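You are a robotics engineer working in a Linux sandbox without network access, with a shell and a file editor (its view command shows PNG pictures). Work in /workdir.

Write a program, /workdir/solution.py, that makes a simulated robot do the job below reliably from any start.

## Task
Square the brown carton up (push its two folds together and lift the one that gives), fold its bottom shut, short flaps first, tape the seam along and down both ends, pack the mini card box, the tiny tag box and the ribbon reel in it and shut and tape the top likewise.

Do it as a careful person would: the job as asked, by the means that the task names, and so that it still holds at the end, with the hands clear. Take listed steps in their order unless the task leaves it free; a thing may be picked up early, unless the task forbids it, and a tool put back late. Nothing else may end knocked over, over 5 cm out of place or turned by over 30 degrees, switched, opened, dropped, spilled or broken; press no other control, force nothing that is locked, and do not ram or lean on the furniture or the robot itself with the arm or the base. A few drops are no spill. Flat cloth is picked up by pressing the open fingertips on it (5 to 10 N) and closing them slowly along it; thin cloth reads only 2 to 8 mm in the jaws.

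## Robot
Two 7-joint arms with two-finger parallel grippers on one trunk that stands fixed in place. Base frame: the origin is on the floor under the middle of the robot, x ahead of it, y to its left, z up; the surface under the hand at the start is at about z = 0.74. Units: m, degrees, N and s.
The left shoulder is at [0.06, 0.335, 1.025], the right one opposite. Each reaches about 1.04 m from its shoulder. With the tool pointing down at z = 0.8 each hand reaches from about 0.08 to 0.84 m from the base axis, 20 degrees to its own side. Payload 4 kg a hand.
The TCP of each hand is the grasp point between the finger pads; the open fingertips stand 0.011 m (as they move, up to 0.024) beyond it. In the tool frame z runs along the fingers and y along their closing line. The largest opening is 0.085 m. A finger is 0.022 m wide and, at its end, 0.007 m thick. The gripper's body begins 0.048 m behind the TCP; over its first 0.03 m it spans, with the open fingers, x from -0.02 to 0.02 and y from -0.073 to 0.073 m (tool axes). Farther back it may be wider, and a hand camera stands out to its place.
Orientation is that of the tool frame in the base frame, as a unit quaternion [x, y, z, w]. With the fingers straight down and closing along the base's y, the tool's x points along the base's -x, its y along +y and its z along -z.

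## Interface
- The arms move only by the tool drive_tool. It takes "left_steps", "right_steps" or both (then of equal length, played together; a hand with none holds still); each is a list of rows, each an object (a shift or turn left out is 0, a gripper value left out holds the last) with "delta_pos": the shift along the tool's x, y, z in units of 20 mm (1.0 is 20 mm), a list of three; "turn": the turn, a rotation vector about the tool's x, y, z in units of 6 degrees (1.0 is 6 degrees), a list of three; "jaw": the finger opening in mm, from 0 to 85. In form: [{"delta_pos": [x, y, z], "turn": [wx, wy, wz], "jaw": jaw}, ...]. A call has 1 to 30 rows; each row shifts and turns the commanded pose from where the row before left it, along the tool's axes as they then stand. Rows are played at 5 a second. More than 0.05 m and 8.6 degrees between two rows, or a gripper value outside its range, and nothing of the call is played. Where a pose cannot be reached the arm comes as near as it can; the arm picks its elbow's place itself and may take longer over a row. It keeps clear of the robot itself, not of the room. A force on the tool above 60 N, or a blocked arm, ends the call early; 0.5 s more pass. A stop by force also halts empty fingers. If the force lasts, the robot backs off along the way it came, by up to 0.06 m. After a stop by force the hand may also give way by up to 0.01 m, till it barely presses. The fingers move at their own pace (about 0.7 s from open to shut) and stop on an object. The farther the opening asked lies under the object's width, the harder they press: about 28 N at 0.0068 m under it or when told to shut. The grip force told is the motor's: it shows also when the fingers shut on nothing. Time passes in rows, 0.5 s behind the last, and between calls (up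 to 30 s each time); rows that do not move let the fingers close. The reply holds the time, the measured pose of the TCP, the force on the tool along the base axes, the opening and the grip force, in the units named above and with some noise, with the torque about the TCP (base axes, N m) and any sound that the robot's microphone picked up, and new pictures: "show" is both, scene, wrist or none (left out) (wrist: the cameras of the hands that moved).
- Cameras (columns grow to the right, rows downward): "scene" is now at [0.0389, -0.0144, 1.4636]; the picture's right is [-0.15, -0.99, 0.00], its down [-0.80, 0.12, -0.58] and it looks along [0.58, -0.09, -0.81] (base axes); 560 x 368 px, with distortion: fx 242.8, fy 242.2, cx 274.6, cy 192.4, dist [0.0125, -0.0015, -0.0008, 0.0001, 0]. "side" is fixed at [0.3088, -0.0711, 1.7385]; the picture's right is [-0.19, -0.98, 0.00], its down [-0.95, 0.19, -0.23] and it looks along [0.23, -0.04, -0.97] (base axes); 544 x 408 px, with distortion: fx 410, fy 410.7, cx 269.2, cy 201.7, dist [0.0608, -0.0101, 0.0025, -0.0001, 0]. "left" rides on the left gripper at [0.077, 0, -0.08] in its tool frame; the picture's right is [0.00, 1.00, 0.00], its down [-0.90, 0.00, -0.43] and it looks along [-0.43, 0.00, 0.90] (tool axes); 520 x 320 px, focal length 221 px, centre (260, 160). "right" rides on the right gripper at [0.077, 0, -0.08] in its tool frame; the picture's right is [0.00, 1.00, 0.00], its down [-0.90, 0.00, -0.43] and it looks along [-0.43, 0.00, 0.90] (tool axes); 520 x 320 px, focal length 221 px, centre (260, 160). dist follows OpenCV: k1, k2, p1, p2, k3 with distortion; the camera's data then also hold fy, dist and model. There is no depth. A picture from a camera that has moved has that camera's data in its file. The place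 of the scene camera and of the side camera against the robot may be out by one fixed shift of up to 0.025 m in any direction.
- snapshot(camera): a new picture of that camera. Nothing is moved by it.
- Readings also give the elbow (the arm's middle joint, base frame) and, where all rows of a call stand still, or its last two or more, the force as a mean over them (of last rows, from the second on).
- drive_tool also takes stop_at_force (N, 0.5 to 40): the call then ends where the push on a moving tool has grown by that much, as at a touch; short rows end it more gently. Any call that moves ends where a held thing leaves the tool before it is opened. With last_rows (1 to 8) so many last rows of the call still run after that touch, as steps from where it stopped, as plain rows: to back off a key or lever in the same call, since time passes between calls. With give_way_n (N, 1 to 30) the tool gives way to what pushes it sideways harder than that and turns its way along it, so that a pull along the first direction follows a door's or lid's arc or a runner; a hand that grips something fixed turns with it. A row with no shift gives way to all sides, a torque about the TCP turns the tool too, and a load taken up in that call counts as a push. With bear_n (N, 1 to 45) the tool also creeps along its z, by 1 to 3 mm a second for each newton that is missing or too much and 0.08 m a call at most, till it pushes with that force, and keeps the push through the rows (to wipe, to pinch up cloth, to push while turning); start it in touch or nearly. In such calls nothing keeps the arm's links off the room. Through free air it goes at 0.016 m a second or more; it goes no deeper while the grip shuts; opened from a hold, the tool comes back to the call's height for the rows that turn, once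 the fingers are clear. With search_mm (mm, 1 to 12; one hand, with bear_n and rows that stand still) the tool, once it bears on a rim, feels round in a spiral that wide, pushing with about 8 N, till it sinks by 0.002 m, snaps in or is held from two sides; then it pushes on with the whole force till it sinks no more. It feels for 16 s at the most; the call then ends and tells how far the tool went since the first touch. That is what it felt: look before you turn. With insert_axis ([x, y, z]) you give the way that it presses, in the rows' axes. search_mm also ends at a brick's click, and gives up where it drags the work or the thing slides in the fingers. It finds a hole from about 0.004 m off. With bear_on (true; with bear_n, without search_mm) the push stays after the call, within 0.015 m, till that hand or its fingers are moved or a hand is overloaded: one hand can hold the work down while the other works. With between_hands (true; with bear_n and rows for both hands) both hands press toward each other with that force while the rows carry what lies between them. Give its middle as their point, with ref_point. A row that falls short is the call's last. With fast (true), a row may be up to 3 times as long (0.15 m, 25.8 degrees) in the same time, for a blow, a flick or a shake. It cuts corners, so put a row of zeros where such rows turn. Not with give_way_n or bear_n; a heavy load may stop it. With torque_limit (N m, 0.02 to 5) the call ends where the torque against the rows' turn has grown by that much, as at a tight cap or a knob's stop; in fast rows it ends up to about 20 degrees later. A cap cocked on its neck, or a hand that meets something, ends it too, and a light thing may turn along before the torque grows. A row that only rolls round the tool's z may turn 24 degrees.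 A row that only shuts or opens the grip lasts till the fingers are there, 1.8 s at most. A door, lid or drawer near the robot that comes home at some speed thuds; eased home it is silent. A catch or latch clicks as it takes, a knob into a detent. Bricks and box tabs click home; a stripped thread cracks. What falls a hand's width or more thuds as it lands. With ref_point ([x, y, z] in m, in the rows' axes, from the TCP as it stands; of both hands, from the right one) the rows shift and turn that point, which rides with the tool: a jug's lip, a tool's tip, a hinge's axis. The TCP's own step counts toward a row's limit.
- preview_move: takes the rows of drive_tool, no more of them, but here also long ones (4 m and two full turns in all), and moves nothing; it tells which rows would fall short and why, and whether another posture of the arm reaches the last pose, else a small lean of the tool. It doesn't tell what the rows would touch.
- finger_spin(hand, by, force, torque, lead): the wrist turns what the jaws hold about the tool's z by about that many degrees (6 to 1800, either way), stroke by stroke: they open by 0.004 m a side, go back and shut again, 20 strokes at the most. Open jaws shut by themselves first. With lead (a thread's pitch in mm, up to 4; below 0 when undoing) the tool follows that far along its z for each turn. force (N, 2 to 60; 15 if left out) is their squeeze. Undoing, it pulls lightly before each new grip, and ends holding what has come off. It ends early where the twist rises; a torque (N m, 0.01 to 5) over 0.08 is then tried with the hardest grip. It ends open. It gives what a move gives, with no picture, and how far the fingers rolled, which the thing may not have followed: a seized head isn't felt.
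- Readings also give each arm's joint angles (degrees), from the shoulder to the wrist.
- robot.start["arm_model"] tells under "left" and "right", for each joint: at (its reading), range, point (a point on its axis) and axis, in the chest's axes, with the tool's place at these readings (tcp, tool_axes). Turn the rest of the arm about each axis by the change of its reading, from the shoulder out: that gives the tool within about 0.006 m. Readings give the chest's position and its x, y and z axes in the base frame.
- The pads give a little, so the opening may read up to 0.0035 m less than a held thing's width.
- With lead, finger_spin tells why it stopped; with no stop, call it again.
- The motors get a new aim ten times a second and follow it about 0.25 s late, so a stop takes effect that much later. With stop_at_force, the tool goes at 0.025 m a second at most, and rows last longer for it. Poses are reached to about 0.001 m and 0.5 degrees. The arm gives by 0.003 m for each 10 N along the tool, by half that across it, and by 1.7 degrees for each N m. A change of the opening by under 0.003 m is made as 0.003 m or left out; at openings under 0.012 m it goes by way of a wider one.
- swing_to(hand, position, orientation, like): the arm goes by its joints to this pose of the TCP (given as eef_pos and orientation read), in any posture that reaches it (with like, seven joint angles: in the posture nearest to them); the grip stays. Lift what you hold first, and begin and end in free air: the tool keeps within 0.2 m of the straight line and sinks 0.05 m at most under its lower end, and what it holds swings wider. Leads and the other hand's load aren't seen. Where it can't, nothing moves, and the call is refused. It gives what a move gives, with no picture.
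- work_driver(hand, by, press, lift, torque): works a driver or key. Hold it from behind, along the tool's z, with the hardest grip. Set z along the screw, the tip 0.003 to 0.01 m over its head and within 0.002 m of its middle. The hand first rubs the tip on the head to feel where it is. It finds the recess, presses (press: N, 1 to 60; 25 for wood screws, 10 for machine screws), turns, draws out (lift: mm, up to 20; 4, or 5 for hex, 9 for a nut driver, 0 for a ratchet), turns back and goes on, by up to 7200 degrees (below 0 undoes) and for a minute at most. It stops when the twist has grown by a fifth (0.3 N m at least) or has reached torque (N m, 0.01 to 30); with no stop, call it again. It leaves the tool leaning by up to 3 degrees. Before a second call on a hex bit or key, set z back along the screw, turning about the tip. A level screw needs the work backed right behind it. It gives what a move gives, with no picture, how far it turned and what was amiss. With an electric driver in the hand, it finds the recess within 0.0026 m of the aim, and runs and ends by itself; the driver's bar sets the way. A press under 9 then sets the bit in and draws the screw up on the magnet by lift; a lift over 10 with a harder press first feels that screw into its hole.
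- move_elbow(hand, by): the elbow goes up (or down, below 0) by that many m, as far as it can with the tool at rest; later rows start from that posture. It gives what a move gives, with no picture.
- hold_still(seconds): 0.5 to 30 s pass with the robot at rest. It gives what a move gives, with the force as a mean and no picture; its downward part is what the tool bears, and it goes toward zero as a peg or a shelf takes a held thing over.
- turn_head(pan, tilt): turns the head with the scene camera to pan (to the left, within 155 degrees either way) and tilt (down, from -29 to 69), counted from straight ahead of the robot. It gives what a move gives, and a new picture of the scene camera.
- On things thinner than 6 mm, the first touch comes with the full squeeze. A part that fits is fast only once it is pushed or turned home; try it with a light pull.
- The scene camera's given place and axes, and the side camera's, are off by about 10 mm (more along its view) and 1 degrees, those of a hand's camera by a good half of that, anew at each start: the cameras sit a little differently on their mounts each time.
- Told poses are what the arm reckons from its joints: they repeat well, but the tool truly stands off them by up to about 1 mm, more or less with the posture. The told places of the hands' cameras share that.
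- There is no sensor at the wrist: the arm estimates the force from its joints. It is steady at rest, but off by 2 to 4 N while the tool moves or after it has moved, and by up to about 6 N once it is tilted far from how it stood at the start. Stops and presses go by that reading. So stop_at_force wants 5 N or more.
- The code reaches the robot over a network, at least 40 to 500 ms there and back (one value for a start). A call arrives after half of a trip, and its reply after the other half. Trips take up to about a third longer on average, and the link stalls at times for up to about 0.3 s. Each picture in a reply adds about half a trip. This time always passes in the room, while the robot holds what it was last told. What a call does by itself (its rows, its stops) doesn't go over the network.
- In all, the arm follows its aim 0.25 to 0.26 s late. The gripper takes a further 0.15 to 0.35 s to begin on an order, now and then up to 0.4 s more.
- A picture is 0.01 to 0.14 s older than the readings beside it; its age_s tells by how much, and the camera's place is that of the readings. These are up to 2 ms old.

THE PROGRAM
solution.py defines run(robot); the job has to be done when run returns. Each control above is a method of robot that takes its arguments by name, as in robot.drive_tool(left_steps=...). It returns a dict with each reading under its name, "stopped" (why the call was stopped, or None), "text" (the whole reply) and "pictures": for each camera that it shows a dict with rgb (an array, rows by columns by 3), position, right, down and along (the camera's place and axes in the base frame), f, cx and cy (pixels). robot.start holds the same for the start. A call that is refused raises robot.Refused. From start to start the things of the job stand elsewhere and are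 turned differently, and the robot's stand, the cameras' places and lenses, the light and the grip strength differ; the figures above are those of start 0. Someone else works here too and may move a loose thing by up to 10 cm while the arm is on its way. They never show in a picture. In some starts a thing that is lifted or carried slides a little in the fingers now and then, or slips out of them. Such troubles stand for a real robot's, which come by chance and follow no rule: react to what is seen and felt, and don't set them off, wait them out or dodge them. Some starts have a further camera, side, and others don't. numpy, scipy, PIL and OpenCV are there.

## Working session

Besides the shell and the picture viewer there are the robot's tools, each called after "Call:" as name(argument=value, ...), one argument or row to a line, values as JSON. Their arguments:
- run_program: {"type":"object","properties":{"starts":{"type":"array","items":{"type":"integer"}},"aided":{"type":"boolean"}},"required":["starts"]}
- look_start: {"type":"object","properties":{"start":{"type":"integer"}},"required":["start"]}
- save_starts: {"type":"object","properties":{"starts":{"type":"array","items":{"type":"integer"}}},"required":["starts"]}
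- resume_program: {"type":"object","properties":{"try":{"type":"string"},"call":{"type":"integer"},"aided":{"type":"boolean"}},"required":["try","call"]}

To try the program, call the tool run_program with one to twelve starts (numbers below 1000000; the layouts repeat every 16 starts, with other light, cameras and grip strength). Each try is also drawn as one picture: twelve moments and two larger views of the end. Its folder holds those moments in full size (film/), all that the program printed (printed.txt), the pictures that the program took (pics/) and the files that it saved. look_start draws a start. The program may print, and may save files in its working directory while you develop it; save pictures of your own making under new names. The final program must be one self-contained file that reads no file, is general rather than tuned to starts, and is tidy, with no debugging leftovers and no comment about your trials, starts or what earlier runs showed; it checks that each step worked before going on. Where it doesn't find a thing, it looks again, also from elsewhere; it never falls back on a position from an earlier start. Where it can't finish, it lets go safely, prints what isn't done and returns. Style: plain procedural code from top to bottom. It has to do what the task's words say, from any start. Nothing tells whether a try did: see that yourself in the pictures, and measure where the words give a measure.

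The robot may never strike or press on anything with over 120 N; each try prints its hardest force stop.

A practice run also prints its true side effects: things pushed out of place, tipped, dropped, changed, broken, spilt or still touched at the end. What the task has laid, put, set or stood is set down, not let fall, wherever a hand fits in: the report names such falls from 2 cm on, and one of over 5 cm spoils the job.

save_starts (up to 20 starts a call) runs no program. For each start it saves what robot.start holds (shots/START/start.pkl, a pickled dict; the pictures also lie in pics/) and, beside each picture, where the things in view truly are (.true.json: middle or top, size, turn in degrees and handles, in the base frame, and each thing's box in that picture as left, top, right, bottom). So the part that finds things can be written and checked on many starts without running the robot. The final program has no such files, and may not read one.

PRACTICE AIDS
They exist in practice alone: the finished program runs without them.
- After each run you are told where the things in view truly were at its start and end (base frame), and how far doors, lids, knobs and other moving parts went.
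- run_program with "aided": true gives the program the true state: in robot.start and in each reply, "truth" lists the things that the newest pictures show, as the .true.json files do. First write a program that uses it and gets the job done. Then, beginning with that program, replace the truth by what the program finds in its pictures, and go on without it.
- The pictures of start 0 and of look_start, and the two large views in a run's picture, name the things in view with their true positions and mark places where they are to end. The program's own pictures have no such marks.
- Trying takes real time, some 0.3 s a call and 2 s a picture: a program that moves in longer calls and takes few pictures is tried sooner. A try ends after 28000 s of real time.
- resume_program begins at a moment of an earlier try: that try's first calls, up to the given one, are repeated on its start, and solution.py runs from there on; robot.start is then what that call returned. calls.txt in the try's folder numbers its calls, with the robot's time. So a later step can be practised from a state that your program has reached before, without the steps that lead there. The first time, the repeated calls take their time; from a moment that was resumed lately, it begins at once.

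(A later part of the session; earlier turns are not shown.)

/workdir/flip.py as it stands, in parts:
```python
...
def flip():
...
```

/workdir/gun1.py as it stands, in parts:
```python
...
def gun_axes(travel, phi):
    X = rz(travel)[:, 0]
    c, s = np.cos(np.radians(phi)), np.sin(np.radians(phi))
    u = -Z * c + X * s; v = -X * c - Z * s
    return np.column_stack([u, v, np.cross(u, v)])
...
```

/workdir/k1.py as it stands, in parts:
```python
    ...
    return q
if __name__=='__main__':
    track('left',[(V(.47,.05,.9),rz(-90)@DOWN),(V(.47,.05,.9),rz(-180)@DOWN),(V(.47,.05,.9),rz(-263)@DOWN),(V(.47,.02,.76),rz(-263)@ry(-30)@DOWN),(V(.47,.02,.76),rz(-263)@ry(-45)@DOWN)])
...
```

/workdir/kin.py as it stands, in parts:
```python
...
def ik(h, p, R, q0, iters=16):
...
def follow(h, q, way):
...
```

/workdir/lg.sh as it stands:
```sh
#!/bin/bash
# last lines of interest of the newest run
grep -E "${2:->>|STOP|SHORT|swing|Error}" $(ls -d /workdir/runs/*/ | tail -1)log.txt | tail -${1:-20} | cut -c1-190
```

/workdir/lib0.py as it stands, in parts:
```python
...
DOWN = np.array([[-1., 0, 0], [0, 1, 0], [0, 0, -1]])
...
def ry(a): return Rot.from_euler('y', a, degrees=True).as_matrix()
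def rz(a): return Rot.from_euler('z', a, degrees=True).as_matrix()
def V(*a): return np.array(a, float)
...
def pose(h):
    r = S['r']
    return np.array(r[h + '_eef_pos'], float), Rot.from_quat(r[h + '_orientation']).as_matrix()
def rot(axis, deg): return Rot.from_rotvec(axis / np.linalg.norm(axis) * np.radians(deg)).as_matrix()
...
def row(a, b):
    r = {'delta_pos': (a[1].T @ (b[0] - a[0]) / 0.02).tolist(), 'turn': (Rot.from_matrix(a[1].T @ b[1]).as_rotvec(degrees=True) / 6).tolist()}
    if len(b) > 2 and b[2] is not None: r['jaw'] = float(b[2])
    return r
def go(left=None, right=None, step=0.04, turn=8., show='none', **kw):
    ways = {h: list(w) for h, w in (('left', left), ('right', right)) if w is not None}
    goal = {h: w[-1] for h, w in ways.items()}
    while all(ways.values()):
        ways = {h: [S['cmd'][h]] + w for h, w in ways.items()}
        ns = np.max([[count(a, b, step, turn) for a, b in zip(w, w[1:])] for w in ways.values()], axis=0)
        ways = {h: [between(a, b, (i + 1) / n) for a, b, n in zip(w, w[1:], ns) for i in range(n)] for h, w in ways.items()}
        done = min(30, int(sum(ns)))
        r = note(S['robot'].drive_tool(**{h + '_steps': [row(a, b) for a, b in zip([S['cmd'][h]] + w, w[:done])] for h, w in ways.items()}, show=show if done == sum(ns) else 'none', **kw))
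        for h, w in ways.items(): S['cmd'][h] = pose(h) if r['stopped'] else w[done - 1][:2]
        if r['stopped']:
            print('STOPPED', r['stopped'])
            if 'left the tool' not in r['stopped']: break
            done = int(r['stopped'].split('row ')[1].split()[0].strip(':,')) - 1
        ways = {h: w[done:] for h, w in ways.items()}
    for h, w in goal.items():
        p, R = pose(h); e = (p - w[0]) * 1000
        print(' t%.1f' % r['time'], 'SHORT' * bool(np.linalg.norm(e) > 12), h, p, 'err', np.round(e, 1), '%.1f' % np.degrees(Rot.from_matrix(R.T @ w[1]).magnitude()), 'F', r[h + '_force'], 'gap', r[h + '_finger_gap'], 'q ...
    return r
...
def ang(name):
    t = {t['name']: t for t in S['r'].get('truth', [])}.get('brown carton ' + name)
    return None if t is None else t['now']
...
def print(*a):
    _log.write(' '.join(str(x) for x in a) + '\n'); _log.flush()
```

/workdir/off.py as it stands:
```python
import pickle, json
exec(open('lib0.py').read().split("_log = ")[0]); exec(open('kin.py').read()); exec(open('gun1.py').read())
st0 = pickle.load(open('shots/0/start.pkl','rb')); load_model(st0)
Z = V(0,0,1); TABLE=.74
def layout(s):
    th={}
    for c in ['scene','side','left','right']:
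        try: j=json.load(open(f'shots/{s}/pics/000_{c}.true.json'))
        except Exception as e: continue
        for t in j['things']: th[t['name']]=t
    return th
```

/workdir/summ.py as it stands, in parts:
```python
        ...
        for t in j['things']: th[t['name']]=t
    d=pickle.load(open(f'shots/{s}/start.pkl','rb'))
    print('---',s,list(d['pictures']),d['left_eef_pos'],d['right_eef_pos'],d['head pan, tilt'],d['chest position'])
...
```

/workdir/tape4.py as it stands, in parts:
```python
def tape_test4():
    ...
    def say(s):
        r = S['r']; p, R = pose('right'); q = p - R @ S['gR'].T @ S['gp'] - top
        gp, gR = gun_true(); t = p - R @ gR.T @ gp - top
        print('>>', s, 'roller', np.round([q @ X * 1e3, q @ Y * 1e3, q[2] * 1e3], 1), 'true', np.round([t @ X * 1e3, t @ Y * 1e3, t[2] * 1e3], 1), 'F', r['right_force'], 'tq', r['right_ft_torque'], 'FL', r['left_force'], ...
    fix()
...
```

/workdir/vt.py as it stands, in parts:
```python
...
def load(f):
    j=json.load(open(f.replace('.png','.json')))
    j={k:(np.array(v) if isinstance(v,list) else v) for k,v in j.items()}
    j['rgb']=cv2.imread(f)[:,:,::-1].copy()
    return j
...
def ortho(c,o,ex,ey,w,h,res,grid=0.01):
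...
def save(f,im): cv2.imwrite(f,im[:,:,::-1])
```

```bash
cd /workdir && ./lg.sh 40
```

```text
 t383.2 SHORT right [ 0.4598 -0.4835  1.1026] err [-39.8  56.9  80.6] 102.1 F [1.9, 4.1, -3.4] gap 0.022 q [-64, 79, -93, 50, 2, 118, -83]
>>   GUN roller [ 0.4612 -0.4859  0.9128] tcp in gun [-0.0454 -0.0172  0.0009] rot [ 0.1 10.5 -0.3] res 1.5 gap 0.022
 t388.9 SHORT right [ 0.406  -0.2444  1.0525] err [-93.6 296.  280.5] 101.9 F [3.4, 2.3, -3.2] gap 0.022 q [-67, 80, -92, 100, 2, 70, -84]
>>   GUN roller [ 0.4068 -0.2463  0.8628] tcp in gun [-0.0452 -0.0171  0.0015] rot [ 1.6 10.4 -0.6] res 1.4 gap 0.022
 t390.1 SHORT right [ 0.406  -0.2447  1.0526] err [-93.6 295.7 280.6] 101.9 F [1.8, 3.0, 0.4] gap 0.0448 q [-67, 80, -92, 100, 2, 70, -84]
 t391.5 SHORT right [ 0.4387 -0.3883  1.0835] err [-60.9 152.1 161.5] 102.1 F [2.9, 3.6, 0.7] gap 0.0448 q [-69, 80, -93, 75, 2, 97, -83]
>> gun {'name': 'red tape gun', 'centre': [0.503, -0.167, 0.769], 'size': [0.307, 0.125, 0.058], 'yaw': 169.0, 'tilt': 0, 'foot_top_z': [0.74, 0.798], 'handles': [[0.598, -0.168, 0.769]]}
 t394.1 SHORT right [ 0.7772 -0.3561  1.0089] err [ 161.9 -142.2   59.4] 101.9 F [1.0, 2.3, -1.6] gap 0.0848 q [-53, 86, -98, 70, 39, 44, -38]
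 t395.7 SHORT right [ 0.7034 -0.4674  1.0566] err [ 125.5 -160.8    7.1] 102.1 F [2.1, 2.2, -0.5] gap 0.0848 q [-66, 84, -103, 69, 34, 58, -34]
 swing plan right margin 21 [-54, 43, -60, 122, 124, -25, 37]
 swing right None [-0.1 -0.2 -0.1] [-53, 42, -59, 122, 121, -27, 38]
>> near FL [3, -1, 2] FR [3, 4, 1] [ 0.551 -0.026  0.854] y-22 r-90 t90 th87.2 bb=90 fb=90 lb=90 rb=92
>> squeezed FL [4, 5, 3] FR [2, 0, 2] [ 0.552 -0.025  0.854] y-22 r-90 t90 th87.2 bb=90 fb=90 lb=90 rb=92
 t409.7 SHORT left [0.5851 0.0645 0.8843] err [  0.4   7.2 -10.7] 1.1 F [4.0, 7.0, 1.7] gap 0.0 q [-16, 85, -40, 54, 141, -89, 34]
>> up FL [4, 7, 2] FR [0, -3, 2] [ 0.553 -0.025  0.923] y-22 r-91 t90 th87.2 bb=90 fb=90 lb=90 rb=92
 t413.3 SHORT left [0.5859 0.0646 0.8851] err [ 1.2  7.3 -9.9] 0.9 F [7.8, 8.7, 1.9] gap 0.0 q [-12, 82, -25, 54, 128, -95, -51]
>> half FL [8, 9, 2] FR [0, -4, 1] [ 0.527 -0.068  0.84 ] y-146 r143 t95 th87.2 bb=90 fb=90 lb=90 rb=91
>> turned FL [3, 1, 0] FR [0, 0, 0] [ 0.546 -0.028  0.856] y159 r97 t98 th87.2 bb=90 fb=90 lb=90 rb=90
>> low FL [4, 2, 4] FR [1, 1, -1] [ 0.55  -0.025  0.791] y159 r93 t93 th87.2 bb=90 fb=90 lb=90 rb=90
>> down FL [4, 2, 5] FR [1, -1, 4] [ 0.55  -0.024  0.788] y159 r89 t90 th87.2 bb=90 fb=90 lb=90 rb=90
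>> let go FL [1, 0, 2] FR [2, 3, 0] [ 0.55  -0.024  0.788] y159 r89 t90 th87.2 bb=90 fb=90 lb=90 rb=90
>> clear FL [3, -1, 1] FR [1, 3, 1] [ 0.55  -0.024  0.788] y159 r89 t90 th87.2 bb=90 fb=90 rb=90
 swing plan left margin 38 [9, 43, -25, 59, 2, 79, -97]
 swing left None [-0.3 -0.2 -0.1] [10, 43, -23, 59, 0, 79, -96]
 swing plan right margin 38 [5, 25, -22, 89, -2, 57, -134]
 swing right None [ 0.7 -0.2  0.2] [4, 26, -23, 89, -1, 57, -135]
>> inside FL [3, -2, 2] FR [0, 2, 1] [ 0.55  -0.024  0.788] y159 r89 t90 th87.2 bb=90 fb=90 lb=90 rb=90
>> flared FL [-2, -9, 6] FR [2, 6, 3] [ 0.549 -0.025  0.788] y159 r89 t90 th87.2 bb=90 bt=-42 fb=90 ft=-41 rb=90
>> flare off FL [0, -2, 2] FR [1, 2, 0] [ 0.549 -0.024  0.788] y159 r89 t90 th87.2 bb=90 bt=-21 fb=90 ft=-20 lb=90
 swing plan left margin 37 [28, 38, -31, 66, 19, 81, 123]
 swing left None [-0.1 -0.2 -0.2] [28, 38, -32, 66, 19, 81, 122]
 swing plan right margin 31 [-63, 62, -47, 99, -38, 81, 133]
 swing right None [ 0.2 -0.4  0.2] [-64, 63, -48, 98, -37, 80, 132]
```

View /workdir/runs/028_start0/film.png

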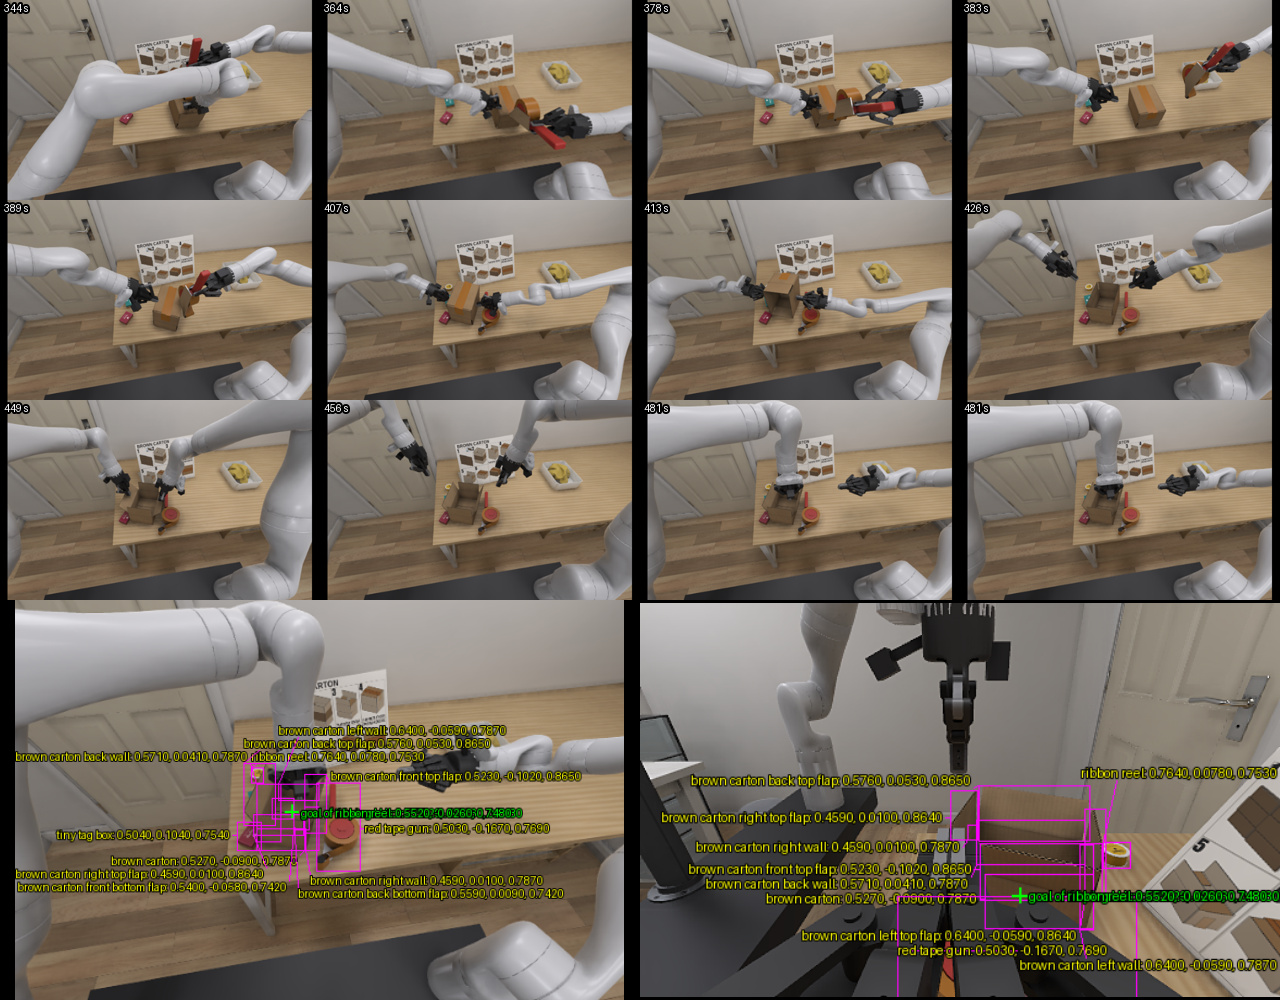

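```bash
cd /workdir
grep -B1 -A1 ">> tau" runs/022_start0/log.txt | cut -c1-170 | grep -v "^--"; ls runs/028_start0/pics/*right.png; python3 - <<'E'
from vt import *
import glob
f=sorted(glob.glob('runs/028_start0/pics/*right.png'))[-1]
c=load(f)
im=ortho(c,(0.45,-0.05,1.05),(1,0,0),(0,0,1),0.30,0.30,0.0005)
im=(255*(im/255.)**0.6).astype('uint8')
save('tmp/m.png',im)
E
cat > k5.py <<'E'
exec(open('off.py').read())
for x in (.36,.42,.48,.54):
  for z in (1.05,1.12,1.2):
    row=[]
    for y in (-.35,-.42,-.49):
      for T in (170,183,200):
        way=[(V(x,y,z),gun_axes(T,0)@ry(-t)@rz(180)@DOWN) for t in (60,30,0,-30,-60)]
        q,e=ik('right',*way[0],[-55,55,-40,75,-40,95,-60],30)
        row.append('%3.0f'%(follow('right',q,way)[0] if e<.002 else -9))
      row.append('|')
    print(x,z,' '.join(row))
E
python3 k5.py
```

```text
 t317.9  right [ 0.4806 -0.4702  1.1203] err [ 0.6 -0.2  0.3] 0.2 F [2.8, 2.8, -4.5] gap 0.022 q [-53, 42, -26, 57, -28, 112, -62]
>> tau 38
>>   GUN roller [ 0.4476 -0.4839  0.9267] tcp in gun [-0.0525 -0.0171 -0.0051] rot [-0.8 36.   0.1] res 3.1 gap 0.022
 t319.1  right [ 0.4804 -0.47    1.1207] err [0.4 0.  0.7] 0.1 F [1.6, 4.6, -5.9] gap 0.022 q [-56, 50, -28, 57, -38, 117, -63]
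>> tau 20
>>   GUN roller [ 0.4448 -0.424   0.9328] tcp in gun [-0.0522 -0.017  -0.0057] rot [-0.4 36.   0.4] res 2.0 gap 0.022
 t320.3  right [ 0.4806 -0.47    1.1205] err [0.6 0.  0.5] 0.3 F [1.4, 4.3, -3.7] gap 0.022 q [-63, 63, -45, 60, -39, 115, -69]
>> tau 0
>>   GUN roller [ 0.4429 -0.3624  0.9603] tcp in gun [-0.0522 -0.0176 -0.0056] rot [ 0.2 36.2  0.2] res 3.4 gap 0.022
 t321.5  right [ 0.4809 -0.4707  1.1203] err [ 0.9 -0.7  0.3] 0.4 F [3.2, 4.3, -4.7] gap 0.022 q [-67, 73, -54, 65, -41, 111, -71]
>> tau -15
>>   GUN roller [ 0.4425 -0.3408  0.9793] tcp in gun [-0.0512 -0.0175 -0.0034] rot [ 0.5 28.9  0.1] res 6.1 gap 0.022
 t322.7  right [ 0.4815 -0.4701  1.1207] err [ 1.5 -0.1  0.7] 0.2 F [1.5, 4.7, -5.3] gap 0.022 q [-68, 82, -60, 70, -45, 108, -71]
>> tau -30
>>   GUN roller [ 0.4415 -0.3205  1.0047] tcp in gun [-0.0491 -0.0172 -0.0015] rot [ 0.3 23.   0.2] res 0.7 gap 0.022
 t323.7  right [ 0.4811 -0.4704  1.1202] err [ 1.1 -0.4  0.2] 0.1 F [2.1, 4.0, -4.8] gap 0.022 q [-69, 91, -65, 77, -49, 104, -70]
>> tau -45
>>   GUN roller [ 0.4394 -0.3186  1.0143] tcp in gun [-0.0452 -0.0169  0.0012] rot [ 0.8  9.9 -0.1] res 0.8 gap 0.022
 t325.1  right [ 0.4814 -0.4697  1.12  ] err [1.4 0.3 0. ] 0.3 F [4.0, 3.8, -4.5] gap 0.022 q [-68, 76, -61, 65, -37, 108, -75]
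>> tau -15
>>   GUN roller [ 0.4435 -0.3946  0.9496] tcp in gun [-0.0455 -0.0167  0.0013] rot [-0.4  9.   0.1] res 0.3 gap 0.022
runs/028_start0/pics/148_right.png
runs/028_start0/pics/170_right.png
0.36 1.05  18  15   9 |  14  11   1 |  10   3  -1 |
0.36 1.12  19  13   6 |  14   8  -1 |   8   1  -1 |
0.36 1.2   9   5  -1 |   6   0  -9 |   2  -1  -9 |
0.42 1.05  16  13   7 |  13  10   0 |  10   3  -1 |
0.42 1.12  17  15   5 |  15   9  -1 |  10   1  -1 |
0.42 1.2  14   8  -1 |  10   2  -9 |   4  -1  -9 |
0.48 1.05  14  11   5 |  12   8  -1 |   8   2  -1 |
0.48 1.12  15  13   3 |  13   9  -1 |  11   0  -1 |
0.48 1.2  15  10  -1 |  12   2  -9 |   5  -9  -9 |
0.54 1.05  12   9   1 |  10   6  -1 |   7  -1  -1 |
0.54 1.12  14  11  -1 |  12   7  -1 |   9  -1  -9 |
0.54 1.2  14   6  -9 |   9  -9  -9 |   0  -9  -9 |
```

View /workdir/tmp/m.png

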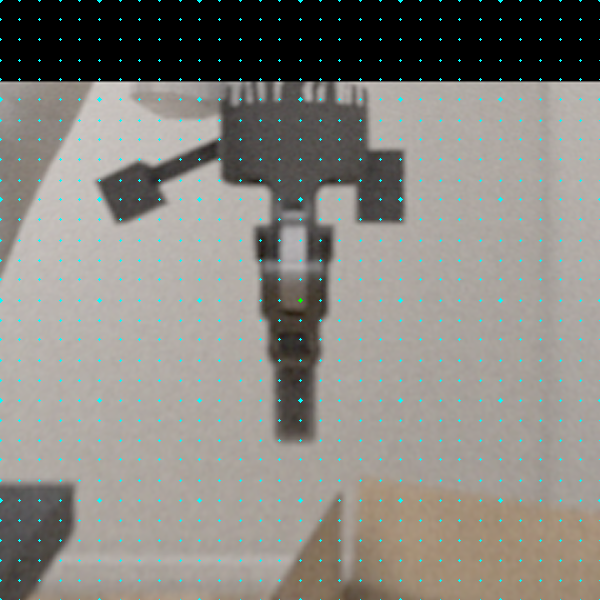

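```bash
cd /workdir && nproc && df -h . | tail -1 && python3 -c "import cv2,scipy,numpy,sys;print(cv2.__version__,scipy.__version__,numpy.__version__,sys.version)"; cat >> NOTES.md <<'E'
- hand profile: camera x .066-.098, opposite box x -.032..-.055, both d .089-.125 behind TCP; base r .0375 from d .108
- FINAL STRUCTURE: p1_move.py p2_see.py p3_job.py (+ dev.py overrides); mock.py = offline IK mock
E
cat > p1_move.py <<'E'
"""Squares a flat carton up, tapes its bottom, packs three things in it and tapes its top.

Units are m, degrees and N, in the robot's base frame. A pose is (position, rotation matrix) and
may carry a finger opening in mm as a third member. A way is a list of poses.
"""
import itertools

import cv2
import numpy as np
from scipy.spatial.transform import Rotation

TABLE = 0.74
LENGTH, WIDTH, HEIGHT, FLAP, CARD = 0.19, 0.135, 0.091, 0.068, 0.0035
ITEMS = {"mini card box": (0.09, 0.055, 0.032),
         "tiny tag box": (0.075, 0.05, 0.028),
         "ribbon reel": (0.052, 0.052, 0.026)}

# The gun's axes: along the handle to the nose, toward the roll, and out of its upper side.
GUN_GRIP = np.array([-0.04, -0.017, 0.0])
GUN_ROLL = np.array([0.037, 0.0075, 0.0])
GUN_ROLLER = np.array([0.1415, -0.0505, 0.0])
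GUN_BLADE = np.array([0.1305, -0.0245, 0.0])
ROLLER_RADIUS = 0.012

HANDS = ("left", "right")
UP = np.array([0.0, 0.0, 1.0])
DOWN = np.diag([-1.0, 1.0, -1.0])
SWING_HEIGHT = 1.09

state = {}


class Trouble(Exception):
    """A move or a look went wrong; the step may be tried again."""


# ---------------------------------------------------------------- geometry

def vec(*numbers):
    return np.array(numbers, float)


def at_height(point, z):
    return vec(point[0], point[1], z)


def unit(v):
    return v / np.linalg.norm(v)


def about(axis, angle):
    return Rotation.from_rotvec(unit(np.asarray(axis, float)) * np.radians(angle)).as_matrix()


def yawed(angle):
    return about(UP, angle)


def pitched(angle):
    return about((0, 1, 0), angle)


def heading(angle):
    return vec(cos(angle), sin(angle), 0)


def sin(angle):
    return np.sin(np.radians(angle))


def cos(angle):
    return np.cos(np.radians(angle))


def wrapped(angle, period=360):
    return (angle + period / 2) % period - period / 2


def angle_between(first, second):
    return np.degrees(Rotation.from_matrix(first.T @ second).magnitude())


def between(a, b, share):
    turn = Rotation.from_matrix(a[1].T @ b[1]).as_rotvec()
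    return (a[0] + (b[0] - a[0]) * share, a[1] @ Rotation.from_rotvec(turn * share).as_matrix(), *b[2:])


def rows_needed(a, b, step, turn):
    return max(1, int(np.ceil(max(np.linalg.norm(b[0] - a[0]) / step, angle_between(a[1], b[1]) / turn) - 1e-6)))


def shifted(pose, by):
    return (pose[0] + by, *pose[1:])


def hand_axes(camera_side, lean_side=None, lean=0):
    """Fingers down, the camera toward camera_side, then the wrist leaning toward lean_side."""
    upright = np.column_stack([camera_side, np.cross(-UP, camera_side), -UP])
    return upright if lean_side is None else about(np.cross(UP, lean_side), lean) @ upright


def tip_length(gap):
    """How far the fingertips stand beyond the TCP at an opening in mm."""
    return 0.011 + 0.0533 * (np.sqrt(1 - ((gap / 2000 - 0.005) / 0.057) ** 2) - 0.753)


def touching(point, normal, axes, gap=0):
    """The pose in which the fingertips' foremost edge lies at a point of a face."""
    edge = -np.clip(axes[:, :2].T @ normal / 0.15, -1, 1) * (0.010, gap / 2000 + 0.006)
    return point - axes[:, :2] @ edge - axes[:, 2] * (tip_length(gap) - 0.001), axes, gap


# ---------------------------------------------------------------- the arms' model

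def load_arms(start):
    chest = vec(*start["chest position"])
    state["arms"] = {}
    for hand, arm in start["arm_model"].items():
        limits = np.array(arm["range"], float)
        state["arms"][hand] = {
            "at": vec(*arm["at"]), "low": limits[:, 0], "high": limits[:, 1],
            "axes": [unit(vec(*axis)) for axis in arm["axis"]], "points": np.array(arm["point"]) + chest,
            "tcp": arm["tcp"] + chest, "tool": Rotation.from_matrix(np.array(arm["tool_axes"]).T).as_matrix()}


def shoulder(hand):
    return state["arms"][hand]["points"][1]


def forward(hand, joints):
    """The tool's position and axes, and each joint's point and axis."""
    arm = state["arms"][hand]
    turns = Rotation.from_rotvec(arm["axes"] * np.radians(joints - arm["at"])[:, None]).as_matrix()
    rotation, offset, points, axes = np.eye(3), np.zeros(3), [], []
    for axis, point, turn in zip(arm["axes"], arm["points"], turns):
        points.append(rotation @ point + offset)
        axes.append(rotation @ axis)
        offset = offset + rotation @ (point - turn @ point)
        rotation = rotation @ turn
    return rotation @ arm["tcp"] + offset, rotation @ arm["tool"], np.array(points), np.array(axes)


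def inverse(hand, pose, joints, rounds):
    """Joint angles near the given ones that reach a pose, or None."""
    arm = state["arms"][hand]
    middle, half = (arm["low"] + arm["high"]) / 2, (arm["high"] - arm["low"]) / 2
    for left in range(rounds, 0, -1):
        tcp, tool, points, axes = forward(hand, joints)
        error = np.r_[pose[0] - tcp, 0.3 * Rotation.from_matrix(pose[1] @ tool.T).as_rotvec()]
        jacobian = np.vstack([np.cross(axes, tcp - points).T, 0.3 * axes.T])
        solver = jacobian.T @ np.linalg.inv(jacobian @ jacobian.T + 1e-4 * np.eye(6))
        change = solver @ error
        if left > 6:
            comfort = -30 * ((joints - middle) / half) ** 7 / half
            comfort[2] -= 0.003 * (joints[2] + 25)
            change += (np.eye(7) - solver @ jacobian) @ comfort
        elif np.linalg.norm(error) < 2e-4:
            break
        change *= 0.4 / max(0.4, np.abs(change).max())
        joints = np.clip(joints + np.degrees(change), arm["low"], arm["high"])
    return joints if np.linalg.norm(error) < 0.002 else None


def margin_along(hand, joints, way):
    """The least distance of any joint from its limits along a way; -1 where it can't be followed."""
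    arm, margin = state["arms"][hand], 90
    for a, b in zip(way, way[1:]):
        count = rows_needed(a, b, 0.06, 15)
        for i in range(count):
            joints = inverse(hand, between(a, b, (i + 1) / count), joints, 12)
            if joints is None:
                return -1
            margin = min(margin, (joints - arm["low"]).min(), (arm["high"] - joints).min())
    return margin


def postures(hand, pose):
    """The distinct elbow-up postures that reach a pose."""
    found = []
    for wrist, roll in itertools.product(((10, 70), (-90, 60), (90, 60), (100, -60), (-100, -60)), (-110, 0, 110)):
        joints = inverse(hand, pose, vec(0 if hand == "left" else -20, 45, -25, 90, *wrist, roll), 30)
        if (joints is not None and joints[1] > 0 and abs(joints[2] + 25) < 60
                and all(np.abs(joints - other).max() > 40 for other in found)):
            found.append(joints)
    return found


# ---------------------------------------------------------------- moving

def note(reply):
    state["readings"].update(reply)
    return reply


def reading(hand, name):
    return np.array(state["readings"][f"{hand}_{name}"], float)


def measured(hand):
    return reading(hand, "eef_pos"), Rotation.from_quat(reading(hand, "orientation")).as_matrix()


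def aimed(hand):
    return state["aim"][hand]


def gap(hand):
    return 1000 * float(reading(hand, "finger_gap"))


def wait(seconds):
    while seconds > 0:
        note(state["robot"].hold_still(seconds=max(0.5, min(30, seconds))))
        seconds -= 30


def row(a, b):
    step = {"delta_pos": (a[1].T @ (b[0] - a[0]) / 0.02).tolist(),
            "turn": (np.degrees(Rotation.from_matrix(a[1].T @ b[1]).as_rotvec()) / 6).tolist()}
    if len(b) > 2:
        step["jaw"] = float(b[2])
    return step


def go(ways, step=0.04, turn=8.0, feel=None):
    """Plays each hand's way, pose for pose together. With feel (N) it ends at a touch and returns True."""
    options = {"stop_at_force": feel} if feel else {}
    while all(ways.values()):
        legs = {hand: list(zip([aimed(hand)] + way, way)) for hand, way in ways.items()}
        counts = np.max([[rows_needed(a, b, step, turn) for a, b in leg] for leg in legs.values()], axis=0)
        ways = {hand: [between(a, b, (i + 1) / n) for (a, b), n in zip(leg, counts) for i in range(n)]
                for hand, leg in legs.items()}
        played = min(30, int(counts.sum()))
        rows = {f"{hand}_steps": [row(a, b) for a, b in zip([aimed(hand)] + way, way[:played])]
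                for hand, way in ways.items()}
        reply = note(state["robot"].drive_tool(**rows, **options))
        stopped = reply["stopped"] or ""
        short = [hand for hand, way in ways.items() if fell_short(hand, way[played - 1], reply)]
        for hand, way in ways.items():
            state["aim"][hand] = measured(hand) if stopped or short else way[played - 1][:2]
        if "left the tool" in stopped:
            played = int(stopped.split("row ")[1].split()[0].strip(":,")) - 1
        elif stopped and feel:
            return True
        elif stopped or short:
            raise Trouble(stopped or f"the {short[0]} arm fell short")
        ways = {hand: way[played:] for hand, way in ways.items()}
    return False


def fell_short(hand, pose, reply):
    position, axes = measured(hand)
    return np.linalg.norm(position - pose[0]) > 0.025 or angle_between(axes, pose[1]) > 7


def move(hand, *way, **options):
    return go({hand: list(way)}, **options)


def move_both(pose_of, stations, **options):
    """Moves both hands through pose_of(hand, *station) for each station."""
    return go({hand: [pose_of(hand, *station) for station in stations] for hand in HANDS}, **options)


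def set_jaws(hand, opening):
    move(hand, (*aimed(hand), opening))


def raised(hand, pose):
    """A pose above all that stands on the table, drawn toward the shoulder where the reach asks for it."""
    position = at_height(pose[0], max(pose[0][2], SWING_HEIGHT))
    wrist = position - 0.31 * pose[1][:, 2] - shoulder(hand)
    span = np.hypot(*wrist[:2])
    room = np.sqrt(max(0.68 ** 2 - wrist[2] ** 2, 0.04))
    return (position - at_height(wrist, 0) * max(0, 1 - room / span), *pose[1:])


def reach(hand, way):
    """Brings the hand from above to the way's first pose, in a posture from which it can follow the rest."""
    here, joints = aimed(hand), reading(hand, "joint angles")
    leave, arrive = raised(hand, here), raised(hand, way[0])
    routes = [[leave, arrive, way[0]]]
    routes += [[leave, (between(leave, arrive, 0.5)[0], axes), arrive, way[0]]
               for axes in halfway_round(leave[1], arrive[1])]
    margins = [margin_along(hand, joints, [here] + route + way[1:]) for route in routes]
    best = 0 if margins[0] > 12 else int(np.argmax(margins))
    if margins[best] <= 12:
        options = [(margin_along(hand, posture, [arrive] + way), posture) for posture in postures(hand, arrive)]
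        margin, posture = max(options, default=(-1, None),
                              key=lambda option: min(option[0], 20) - 0.01 * np.abs(option[1] - joints).sum())
        if max(margin, margins[best]) < 0:
            raise Trouble(f"the {hand} arm can't reach its work")
        if margin > margins[best] + 3:
            move(hand, leave)
            swing(hand, arrive, posture)
            move(hand, way[0])
            return
    move(hand, *routes[best])


def halfway_round(start, end):
    """The axes halfway along the longer turn from start to end, where that turn is worth a try."""
    turn = Rotation.from_matrix(start.T @ end).as_rotvec()
    size = np.linalg.norm(turn)
    return [start @ Rotation.from_rotvec(turn * (0.5 - np.pi / size)).as_matrix()] if size > 1.2 else []


def swing(hand, pose, posture):
    try:
        reply = note(state["robot"].swing_to(hand=hand, position=pose[0].tolist(), like=posture.tolist(),
                                             orientation=Rotation.from_matrix(pose[1]).as_quat().tolist()))
    except state["robot"].Refused as refusal:
        raise Trouble(str(refusal))
    state["aim"][hand] = measured(hand) if reply["stopped"] else pose[:2]
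    if reply["stopped"]:
        raise Trouble(reply["stopped"])


def park(hand):
    """Takes the hand to its own side, out of the scene camera's view of the table."""
    if hand == "left":
        reach(hand, [(vec(0.36, 0.30, SWING_HEIGHT), yawed(135) @ DOWN)])
    else:
        reach(hand, [(vec(0.36, -0.60, SWING_HEIGHT), yawed(180) @ DOWN)])


def viewpoint(hand, target, azimuth, lean, distance, side=None):
    """A pose that points at a target from the shoulder's side, or from the given side."""
    side = unit(at_height(shoulder(hand) - target, 0)) if side is None else side
    axes = hand_axes(heading(azimuth), side, lean)
    return target - distance * axes[:, 2], axes
E
cat > p3_job.py <<'E'


# ---------------------------------------------------------------- choosing room on the table

def clearance(centre, yaw, half_length, half_width, discs):
    """The gap between a rectangle and the nearest of the discs (x, y, radius)."""
    local = np.abs((discs[:, :2] - centre[:2]) @ yawed(yaw)[:2, :2]) - (half_length, half_width)
    return (np.linalg.norm(np.maximum(local, 0), axis=1) + np.minimum(local.max(axis=1), 0) - discs[:, 2]).min()


def lack(room, wanted):
    return max(0.0, wanted - room)


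def squaring_place(flat):
    """The middle and yaw at which the flat carton is best squared: where it lies, if there is room."""
    discs = np.vstack([state["things"], state["fixtures"]])
    middle, yaw = flat["centre"], wrapped(flat["yaw"] + 90) - 90

    def cost(shift, new_yaw):
        centre, along = middle + shift, heading(new_yaw)
        crowding = sum(lack(clearance(middle + shift * share, yaw + (new_yaw - yaw) * share ** 2,
                                      0.165, 0.114, discs), 0.004) for share in np.linspace(0.125, 1, 8)) / 4
        crowding += lack(clearance(centre - 0.185 * along, new_yaw, 0.02, 0.034, discs), 0.003)
        crowding += lack(clearance(centre + 0.195 * along, new_yaw, 0.03, 0.07, discs), 0.01)
        awkward = (lack(centre[0], 0.34) + lack(0.59, centre[0]) + lack(centre[1], -0.30) + lack(0.0, centre[1])
                   + 0.002 * lack(23, abs(new_yaw + 91)))
        effort = np.linalg.norm(shift) + 0.001 * abs(new_yaw - yaw)
        return crowding + awkward + 0.03 * effort + 0.002 * (effort > 0)

    options = itertools.product([vec(x, y, 0) for x in np.arange(-5, 6) * 0.02 for y in np.arange(-8, 4) * 0.015],
                                (yaw, -76, -90, -104))
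    shift, new_yaw = min(options, key=lambda option: cost(*option))
    return middle + shift, new_yaw


def taping_place():
    """The centre and travel direction at which gun and arms have room for the tape's whole run."""
    def cost(x, y, travel):
        centre, along = vec(x, y, 0), heading(travel)
        handle_end = centre + 0.352 * along
        crowding = lack(clearance(centre, travel, 0.105, 0.075, state["things"]), 0.025)
        crowding += lack(clearance(centre - 0.16 * along, travel, 0.06, 0.04, state["fixtures"]), 0.0)
        crowding += lack(np.linalg.norm((handle_end - shoulder("right"))[:2]), 0.10)
        crowding += off_table(centre + 0.09 * along)
        return crowding + 0.1 * np.hypot(x - 0.49, 0.6 * (y + 0.22)) + 0.0002 * abs(travel - 180)

    options = itertools.product(np.arange(0.44, 0.535, 0.01), np.arange(-0.30, -0.135, 0.01), range(170, 191, 5))
    x, y, travel = min(options, key=lambda option: cost(*option))
    return vec(x, y, 0), travel


def open_place(wanted, radius):
    """The spot nearest to the wanted one with a free circle round it."""
    discs = np.vstack([state["things"], state["fixtures"]])
    spots = [wanted + vec(x, y, 0) for x, y in itertools.product(np.arange(-6, 7) * 0.01, np.arange(-12, 9) * 0.01)]
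    return min(spots, key=lambda spot: lack(clearance(spot, 0, 0, 0, discs), radius)
               + off_table(spot - vec(0.09, 0, 0)) + 0.1 * np.linalg.norm(spot - wanted))


# ---------------------------------------------------------------- squaring the carton

def slide_flat(flat, middle, yaw):
    """Slides the flat carton over the table under the open fingertips."""
    start, start_yaw = flat["centre"], wrapped(flat["yaw"] + 90) - 90

    def pose(share, z):
        axes = yawed(start_yaw + (yaw - start_yaw) * share ** 2 - 90) @ DOWN
        return at_height(start + (middle - start) * share, z + tip_length(85)), axes, 85

    park("left")
    reach("right", [pose(0, TABLE + 0.05), pose(1, TABLE)])
    move("right", pose(0, TABLE + 0.022), step=0.02)
    move("right", pose(0, TABLE + 0.001), step=0.004)
    move("right", *[pose(share, TABLE + 0.001) for share in np.linspace(0.125, 1, 8)], step=0.008, turn=4)
    move("right", pose(1, TABLE + 0.05), step=0.02)


def square_up(flat):
    """Pushes the two folds together, lifts the right one and bends the walls past square, so that they stay."""
    along, across, opened = heading(flat["yaw"]), heading(flat["yaw"] + 90), flat["angle"]
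    left_fold = at_height(flat["centre"], TABLE) - along * (LENGTH + WIDTH * cos(opened)) / 2

    def fingers(hand, x, z, lean):
        outward = 1 if hand == "right" else -1
        axes = about(across, outward * lean) @ yawed(flat["yaw"]) @ DOWN
        edge = left_fold + x * along + z * UP
        return edge - axes[:, 2] * tip_length(50) - outward * 0.011 * axes[:, 0], axes, 50

    def slide(angle):
        return WIDTH * max(0, cos(opened) - cos(min(angle, 90))) if angle > 16 else 0

    def stop(angle, lean, back=0.0, lift=0.0):
        x = 0.0015 + slide(angle) - 0.003 * sin(angle) * (angle > 16) * (1 if angle < 60 else 0.7)
        return fingers("left", x - back, 0.0012 + 0.022 * sin(lean) + lift, lean)

    def arc(angle, press, lift=0.0):
        radius = WIDTH - press
        return fingers("right", slide(angle) + LENGTH + radius * cos(angle), CARD + radius * sin(angle) + lift, 8)

    first = max(opened, 2)
    reach("left", [stop(0, 6, 0.011, 0.06), stop(0, 6), stop(90, 22)])
    reach("right", [arc(first, -0.015, 0.06), arc(first, 0), arc(90, 0), arc(133, 0)])
    if go({"left": [stop(0, 6, 0.011, 0.01)], "right": [arc(first, -0.015, 0.01)]}, step=0.008, feel=10):
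        raise Trouble("something lies beside a fold")
    go({"left": [stop(0, 6, 0.007), stop(0, 6)], "right": [arc(first, -0.010), arc(first, 0.004)]}, step=0.004)
    for angle, press in ((4, 0.008), (8, 0.012), (12, 0.015), (16, 0.015)):
        if angle > opened:
            move("right", arc(angle, press), step=0.005)
    for angle, lean, press in ((22, 6, 0.011), (30, 6, 0.010), (45, 6, 0.008), (60, 10, 0.007), (70, 16, 0.006),
                               (80, 20, 0.006), (90, 22, 0.006)):
        if angle > opened:
            go({"left": [stop(angle, lean)], "right": [arc(angle, press)]}, step=0.008, turn=5)
    move("left", stop(90, 22, 0.03), stop(90, 20, 0.06, 0.1), stop(90, 20, 0.18, 0.22))
    for angle, press in ((100, 0.004), (110, 0.002), (120, -0.001), (133, -0.002)):
        move("right", arc(angle, press), step=0.008)
    wait(90)
    move("right", arc(120, -0.001), arc(110, 0.002), arc(100, 0.003), arc(88, 0.002), step=0.008)
    move("right", arc(88, -0.02), step=0.004)
    move("right", arc(88, -0.02, 0.08))
    return {"stand": "lying", "centre": at_height(left_fold + along * (slide(90) + LENGTH / 2), 0),
            "yaw": flat["yaw"], "angle": 87}


# ---------------------------------------------------------------- moving the squared carton

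def carry(start, end, half, rolls, height):
    """Squeezes the carton between the shut fingertips of both hands, rolls it about that line and sets it down.

    start and end are the point midway between the fingertips and the yaw of the line from left to right.
    """
    def pose(hand, point, yaw, roll, tilt, out):
        inward = heading(yaw) * (1 if hand == "left" else -1)
        level = about(heading(yaw), roll) @ np.column_stack([UP, np.cross(inward, UP), inward])
        edge = (0.011 * abs(cos(roll)) + 0.007 * abs(sin(roll))) * UP
        tilting = about(np.cross(UP, inward), tilt)
        return point - inward * (half + out) + edge - tilting @ (edge + 0.024 * inward), tilting @ level, 0

    (source, yaw), (target, new_yaw), (roll, new_roll) = start, end, rolls
    tilt, squeeze = 32, -0.005
    level = tilt if roll == new_roll else 0
    over_source, over_target = at_height(source, TABLE + height), at_height(target, TABLE + height)
    above = (source + 0.13 * UP, yaw, roll, tilt, 0.05)
    aloft = [(over_source, yaw, roll, tilt, squeeze), (over_source, yaw, roll, level, squeeze),
             ((over_source + over_target) / 2, (yaw + new_yaw) / 2, (roll + new_roll) / 2, level, squeeze),
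             (over_target, new_yaw, new_roll, level, squeeze), (over_target, new_yaw, new_roll, tilt, squeeze)]
    down = (target - 0.002 * UP, new_yaw, new_roll, tilt)
    for hand in HANDS:
        reach(hand, [pose(hand, *station) for station in [above, (source, yaw, roll, tilt, 0), *aloft, (*down, 0)]])
    move_both(pose, [(source, yaw, roll, tilt, 0.025)], step=0.025)
    move_both(pose, [(source, yaw, roll, tilt, squeeze)], step=0.004)
    move_both(pose, aloft + [(target + 0.008 * UP, new_yaw, new_roll, tilt, squeeze)], step=0.012, turn=5.5)
    move_both(pose, [(*down, squeeze), (*down, 0.012)], step=0.003)
    move_both(pose, [(*down, 0.04), (target + 0.15 * UP, new_yaw, new_roll, tilt, 0.06)])


def stand_up(box):
    """Stands the lying tube on its top flaps, where it has room to be turned."""
    spot = open_place(taping_place()[0], 0.135)
    carry((at_height(box["centre"], TABLE + 0.071), box["yaw"]),
          (at_height(spot, TABLE + FLAP + HEIGHT / 2), -85), LENGTH / 2 + CARD, (90, 0), 0.15)
    return {"stand": "inverted", "centre": spot, "yaw": 95, "angle": box["angle"], "flaps": (0, 0, 0, 0)}


def turn_lengthwise(box):
    """Turns the standing tube by a long flap till its seam runs toward the robot."""
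    spot, travel = taping_place()
    yaw = wrapped(box["yaw"] - 130, 180) + 130

    def pose(share, z, opening):
        now = yaw + (travel - yaw) * min(1, share)
        centre = box["centre"] + (spot - box["centre"]) * max(0, share - 1)
        flap = centre + (WIDTH + CARD) / 2 * heading(now + 90)
        return at_height(flap, rim_height(box) + FLAP + z), yawed(now) @ DOWN, opening

    reach("right", [pose(0, 0.05, 44), pose(0, 0, 44), pose(1, 0, 44), pose(2, 0, 44)])
    move("right", pose(0, -0.005, 44), step=0.015)
    set_jaws("right", 0)
    move("right", *[pose(share, -0.004, 0) for share in (0.17, 0.33, 0.5, 0.67, 0.83, 1, 2)], step=0.01, turn=5)
    set_jaws("right", 44)
    move("right", pose(2, 0.06, 44))
    return {**box, "centre": spot, "yaw": travel}


def turn_over(box):
    """Turns the carton onto its taped bottom, within easy reach of the left hand."""
    spot = open_place(vec(0.46, -0.14, 0), 0.13)
    carry((at_height(box["centre"], TABLE + 0.084), box["yaw"] + 90), (at_height(spot, TABLE + 0.079), 270),
          WIDTH / 2 + CARD, (90, -90), 0.155)
    return {"stand": "upright", "centre": spot, "yaw": 180, "angle": 180 - box["angle"], "flaps": (0, 0, 0, 0)}


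def out_of_place(box):
    spot, travel = taping_place()
    return np.linalg.norm(box["centre"] - spot) > 0.02 or abs(wrapped(box["yaw"] - travel, 180)) > 6


def put_in_place(box):
    spot, travel = taping_place()
    grip = rim_height(box) - 0.025
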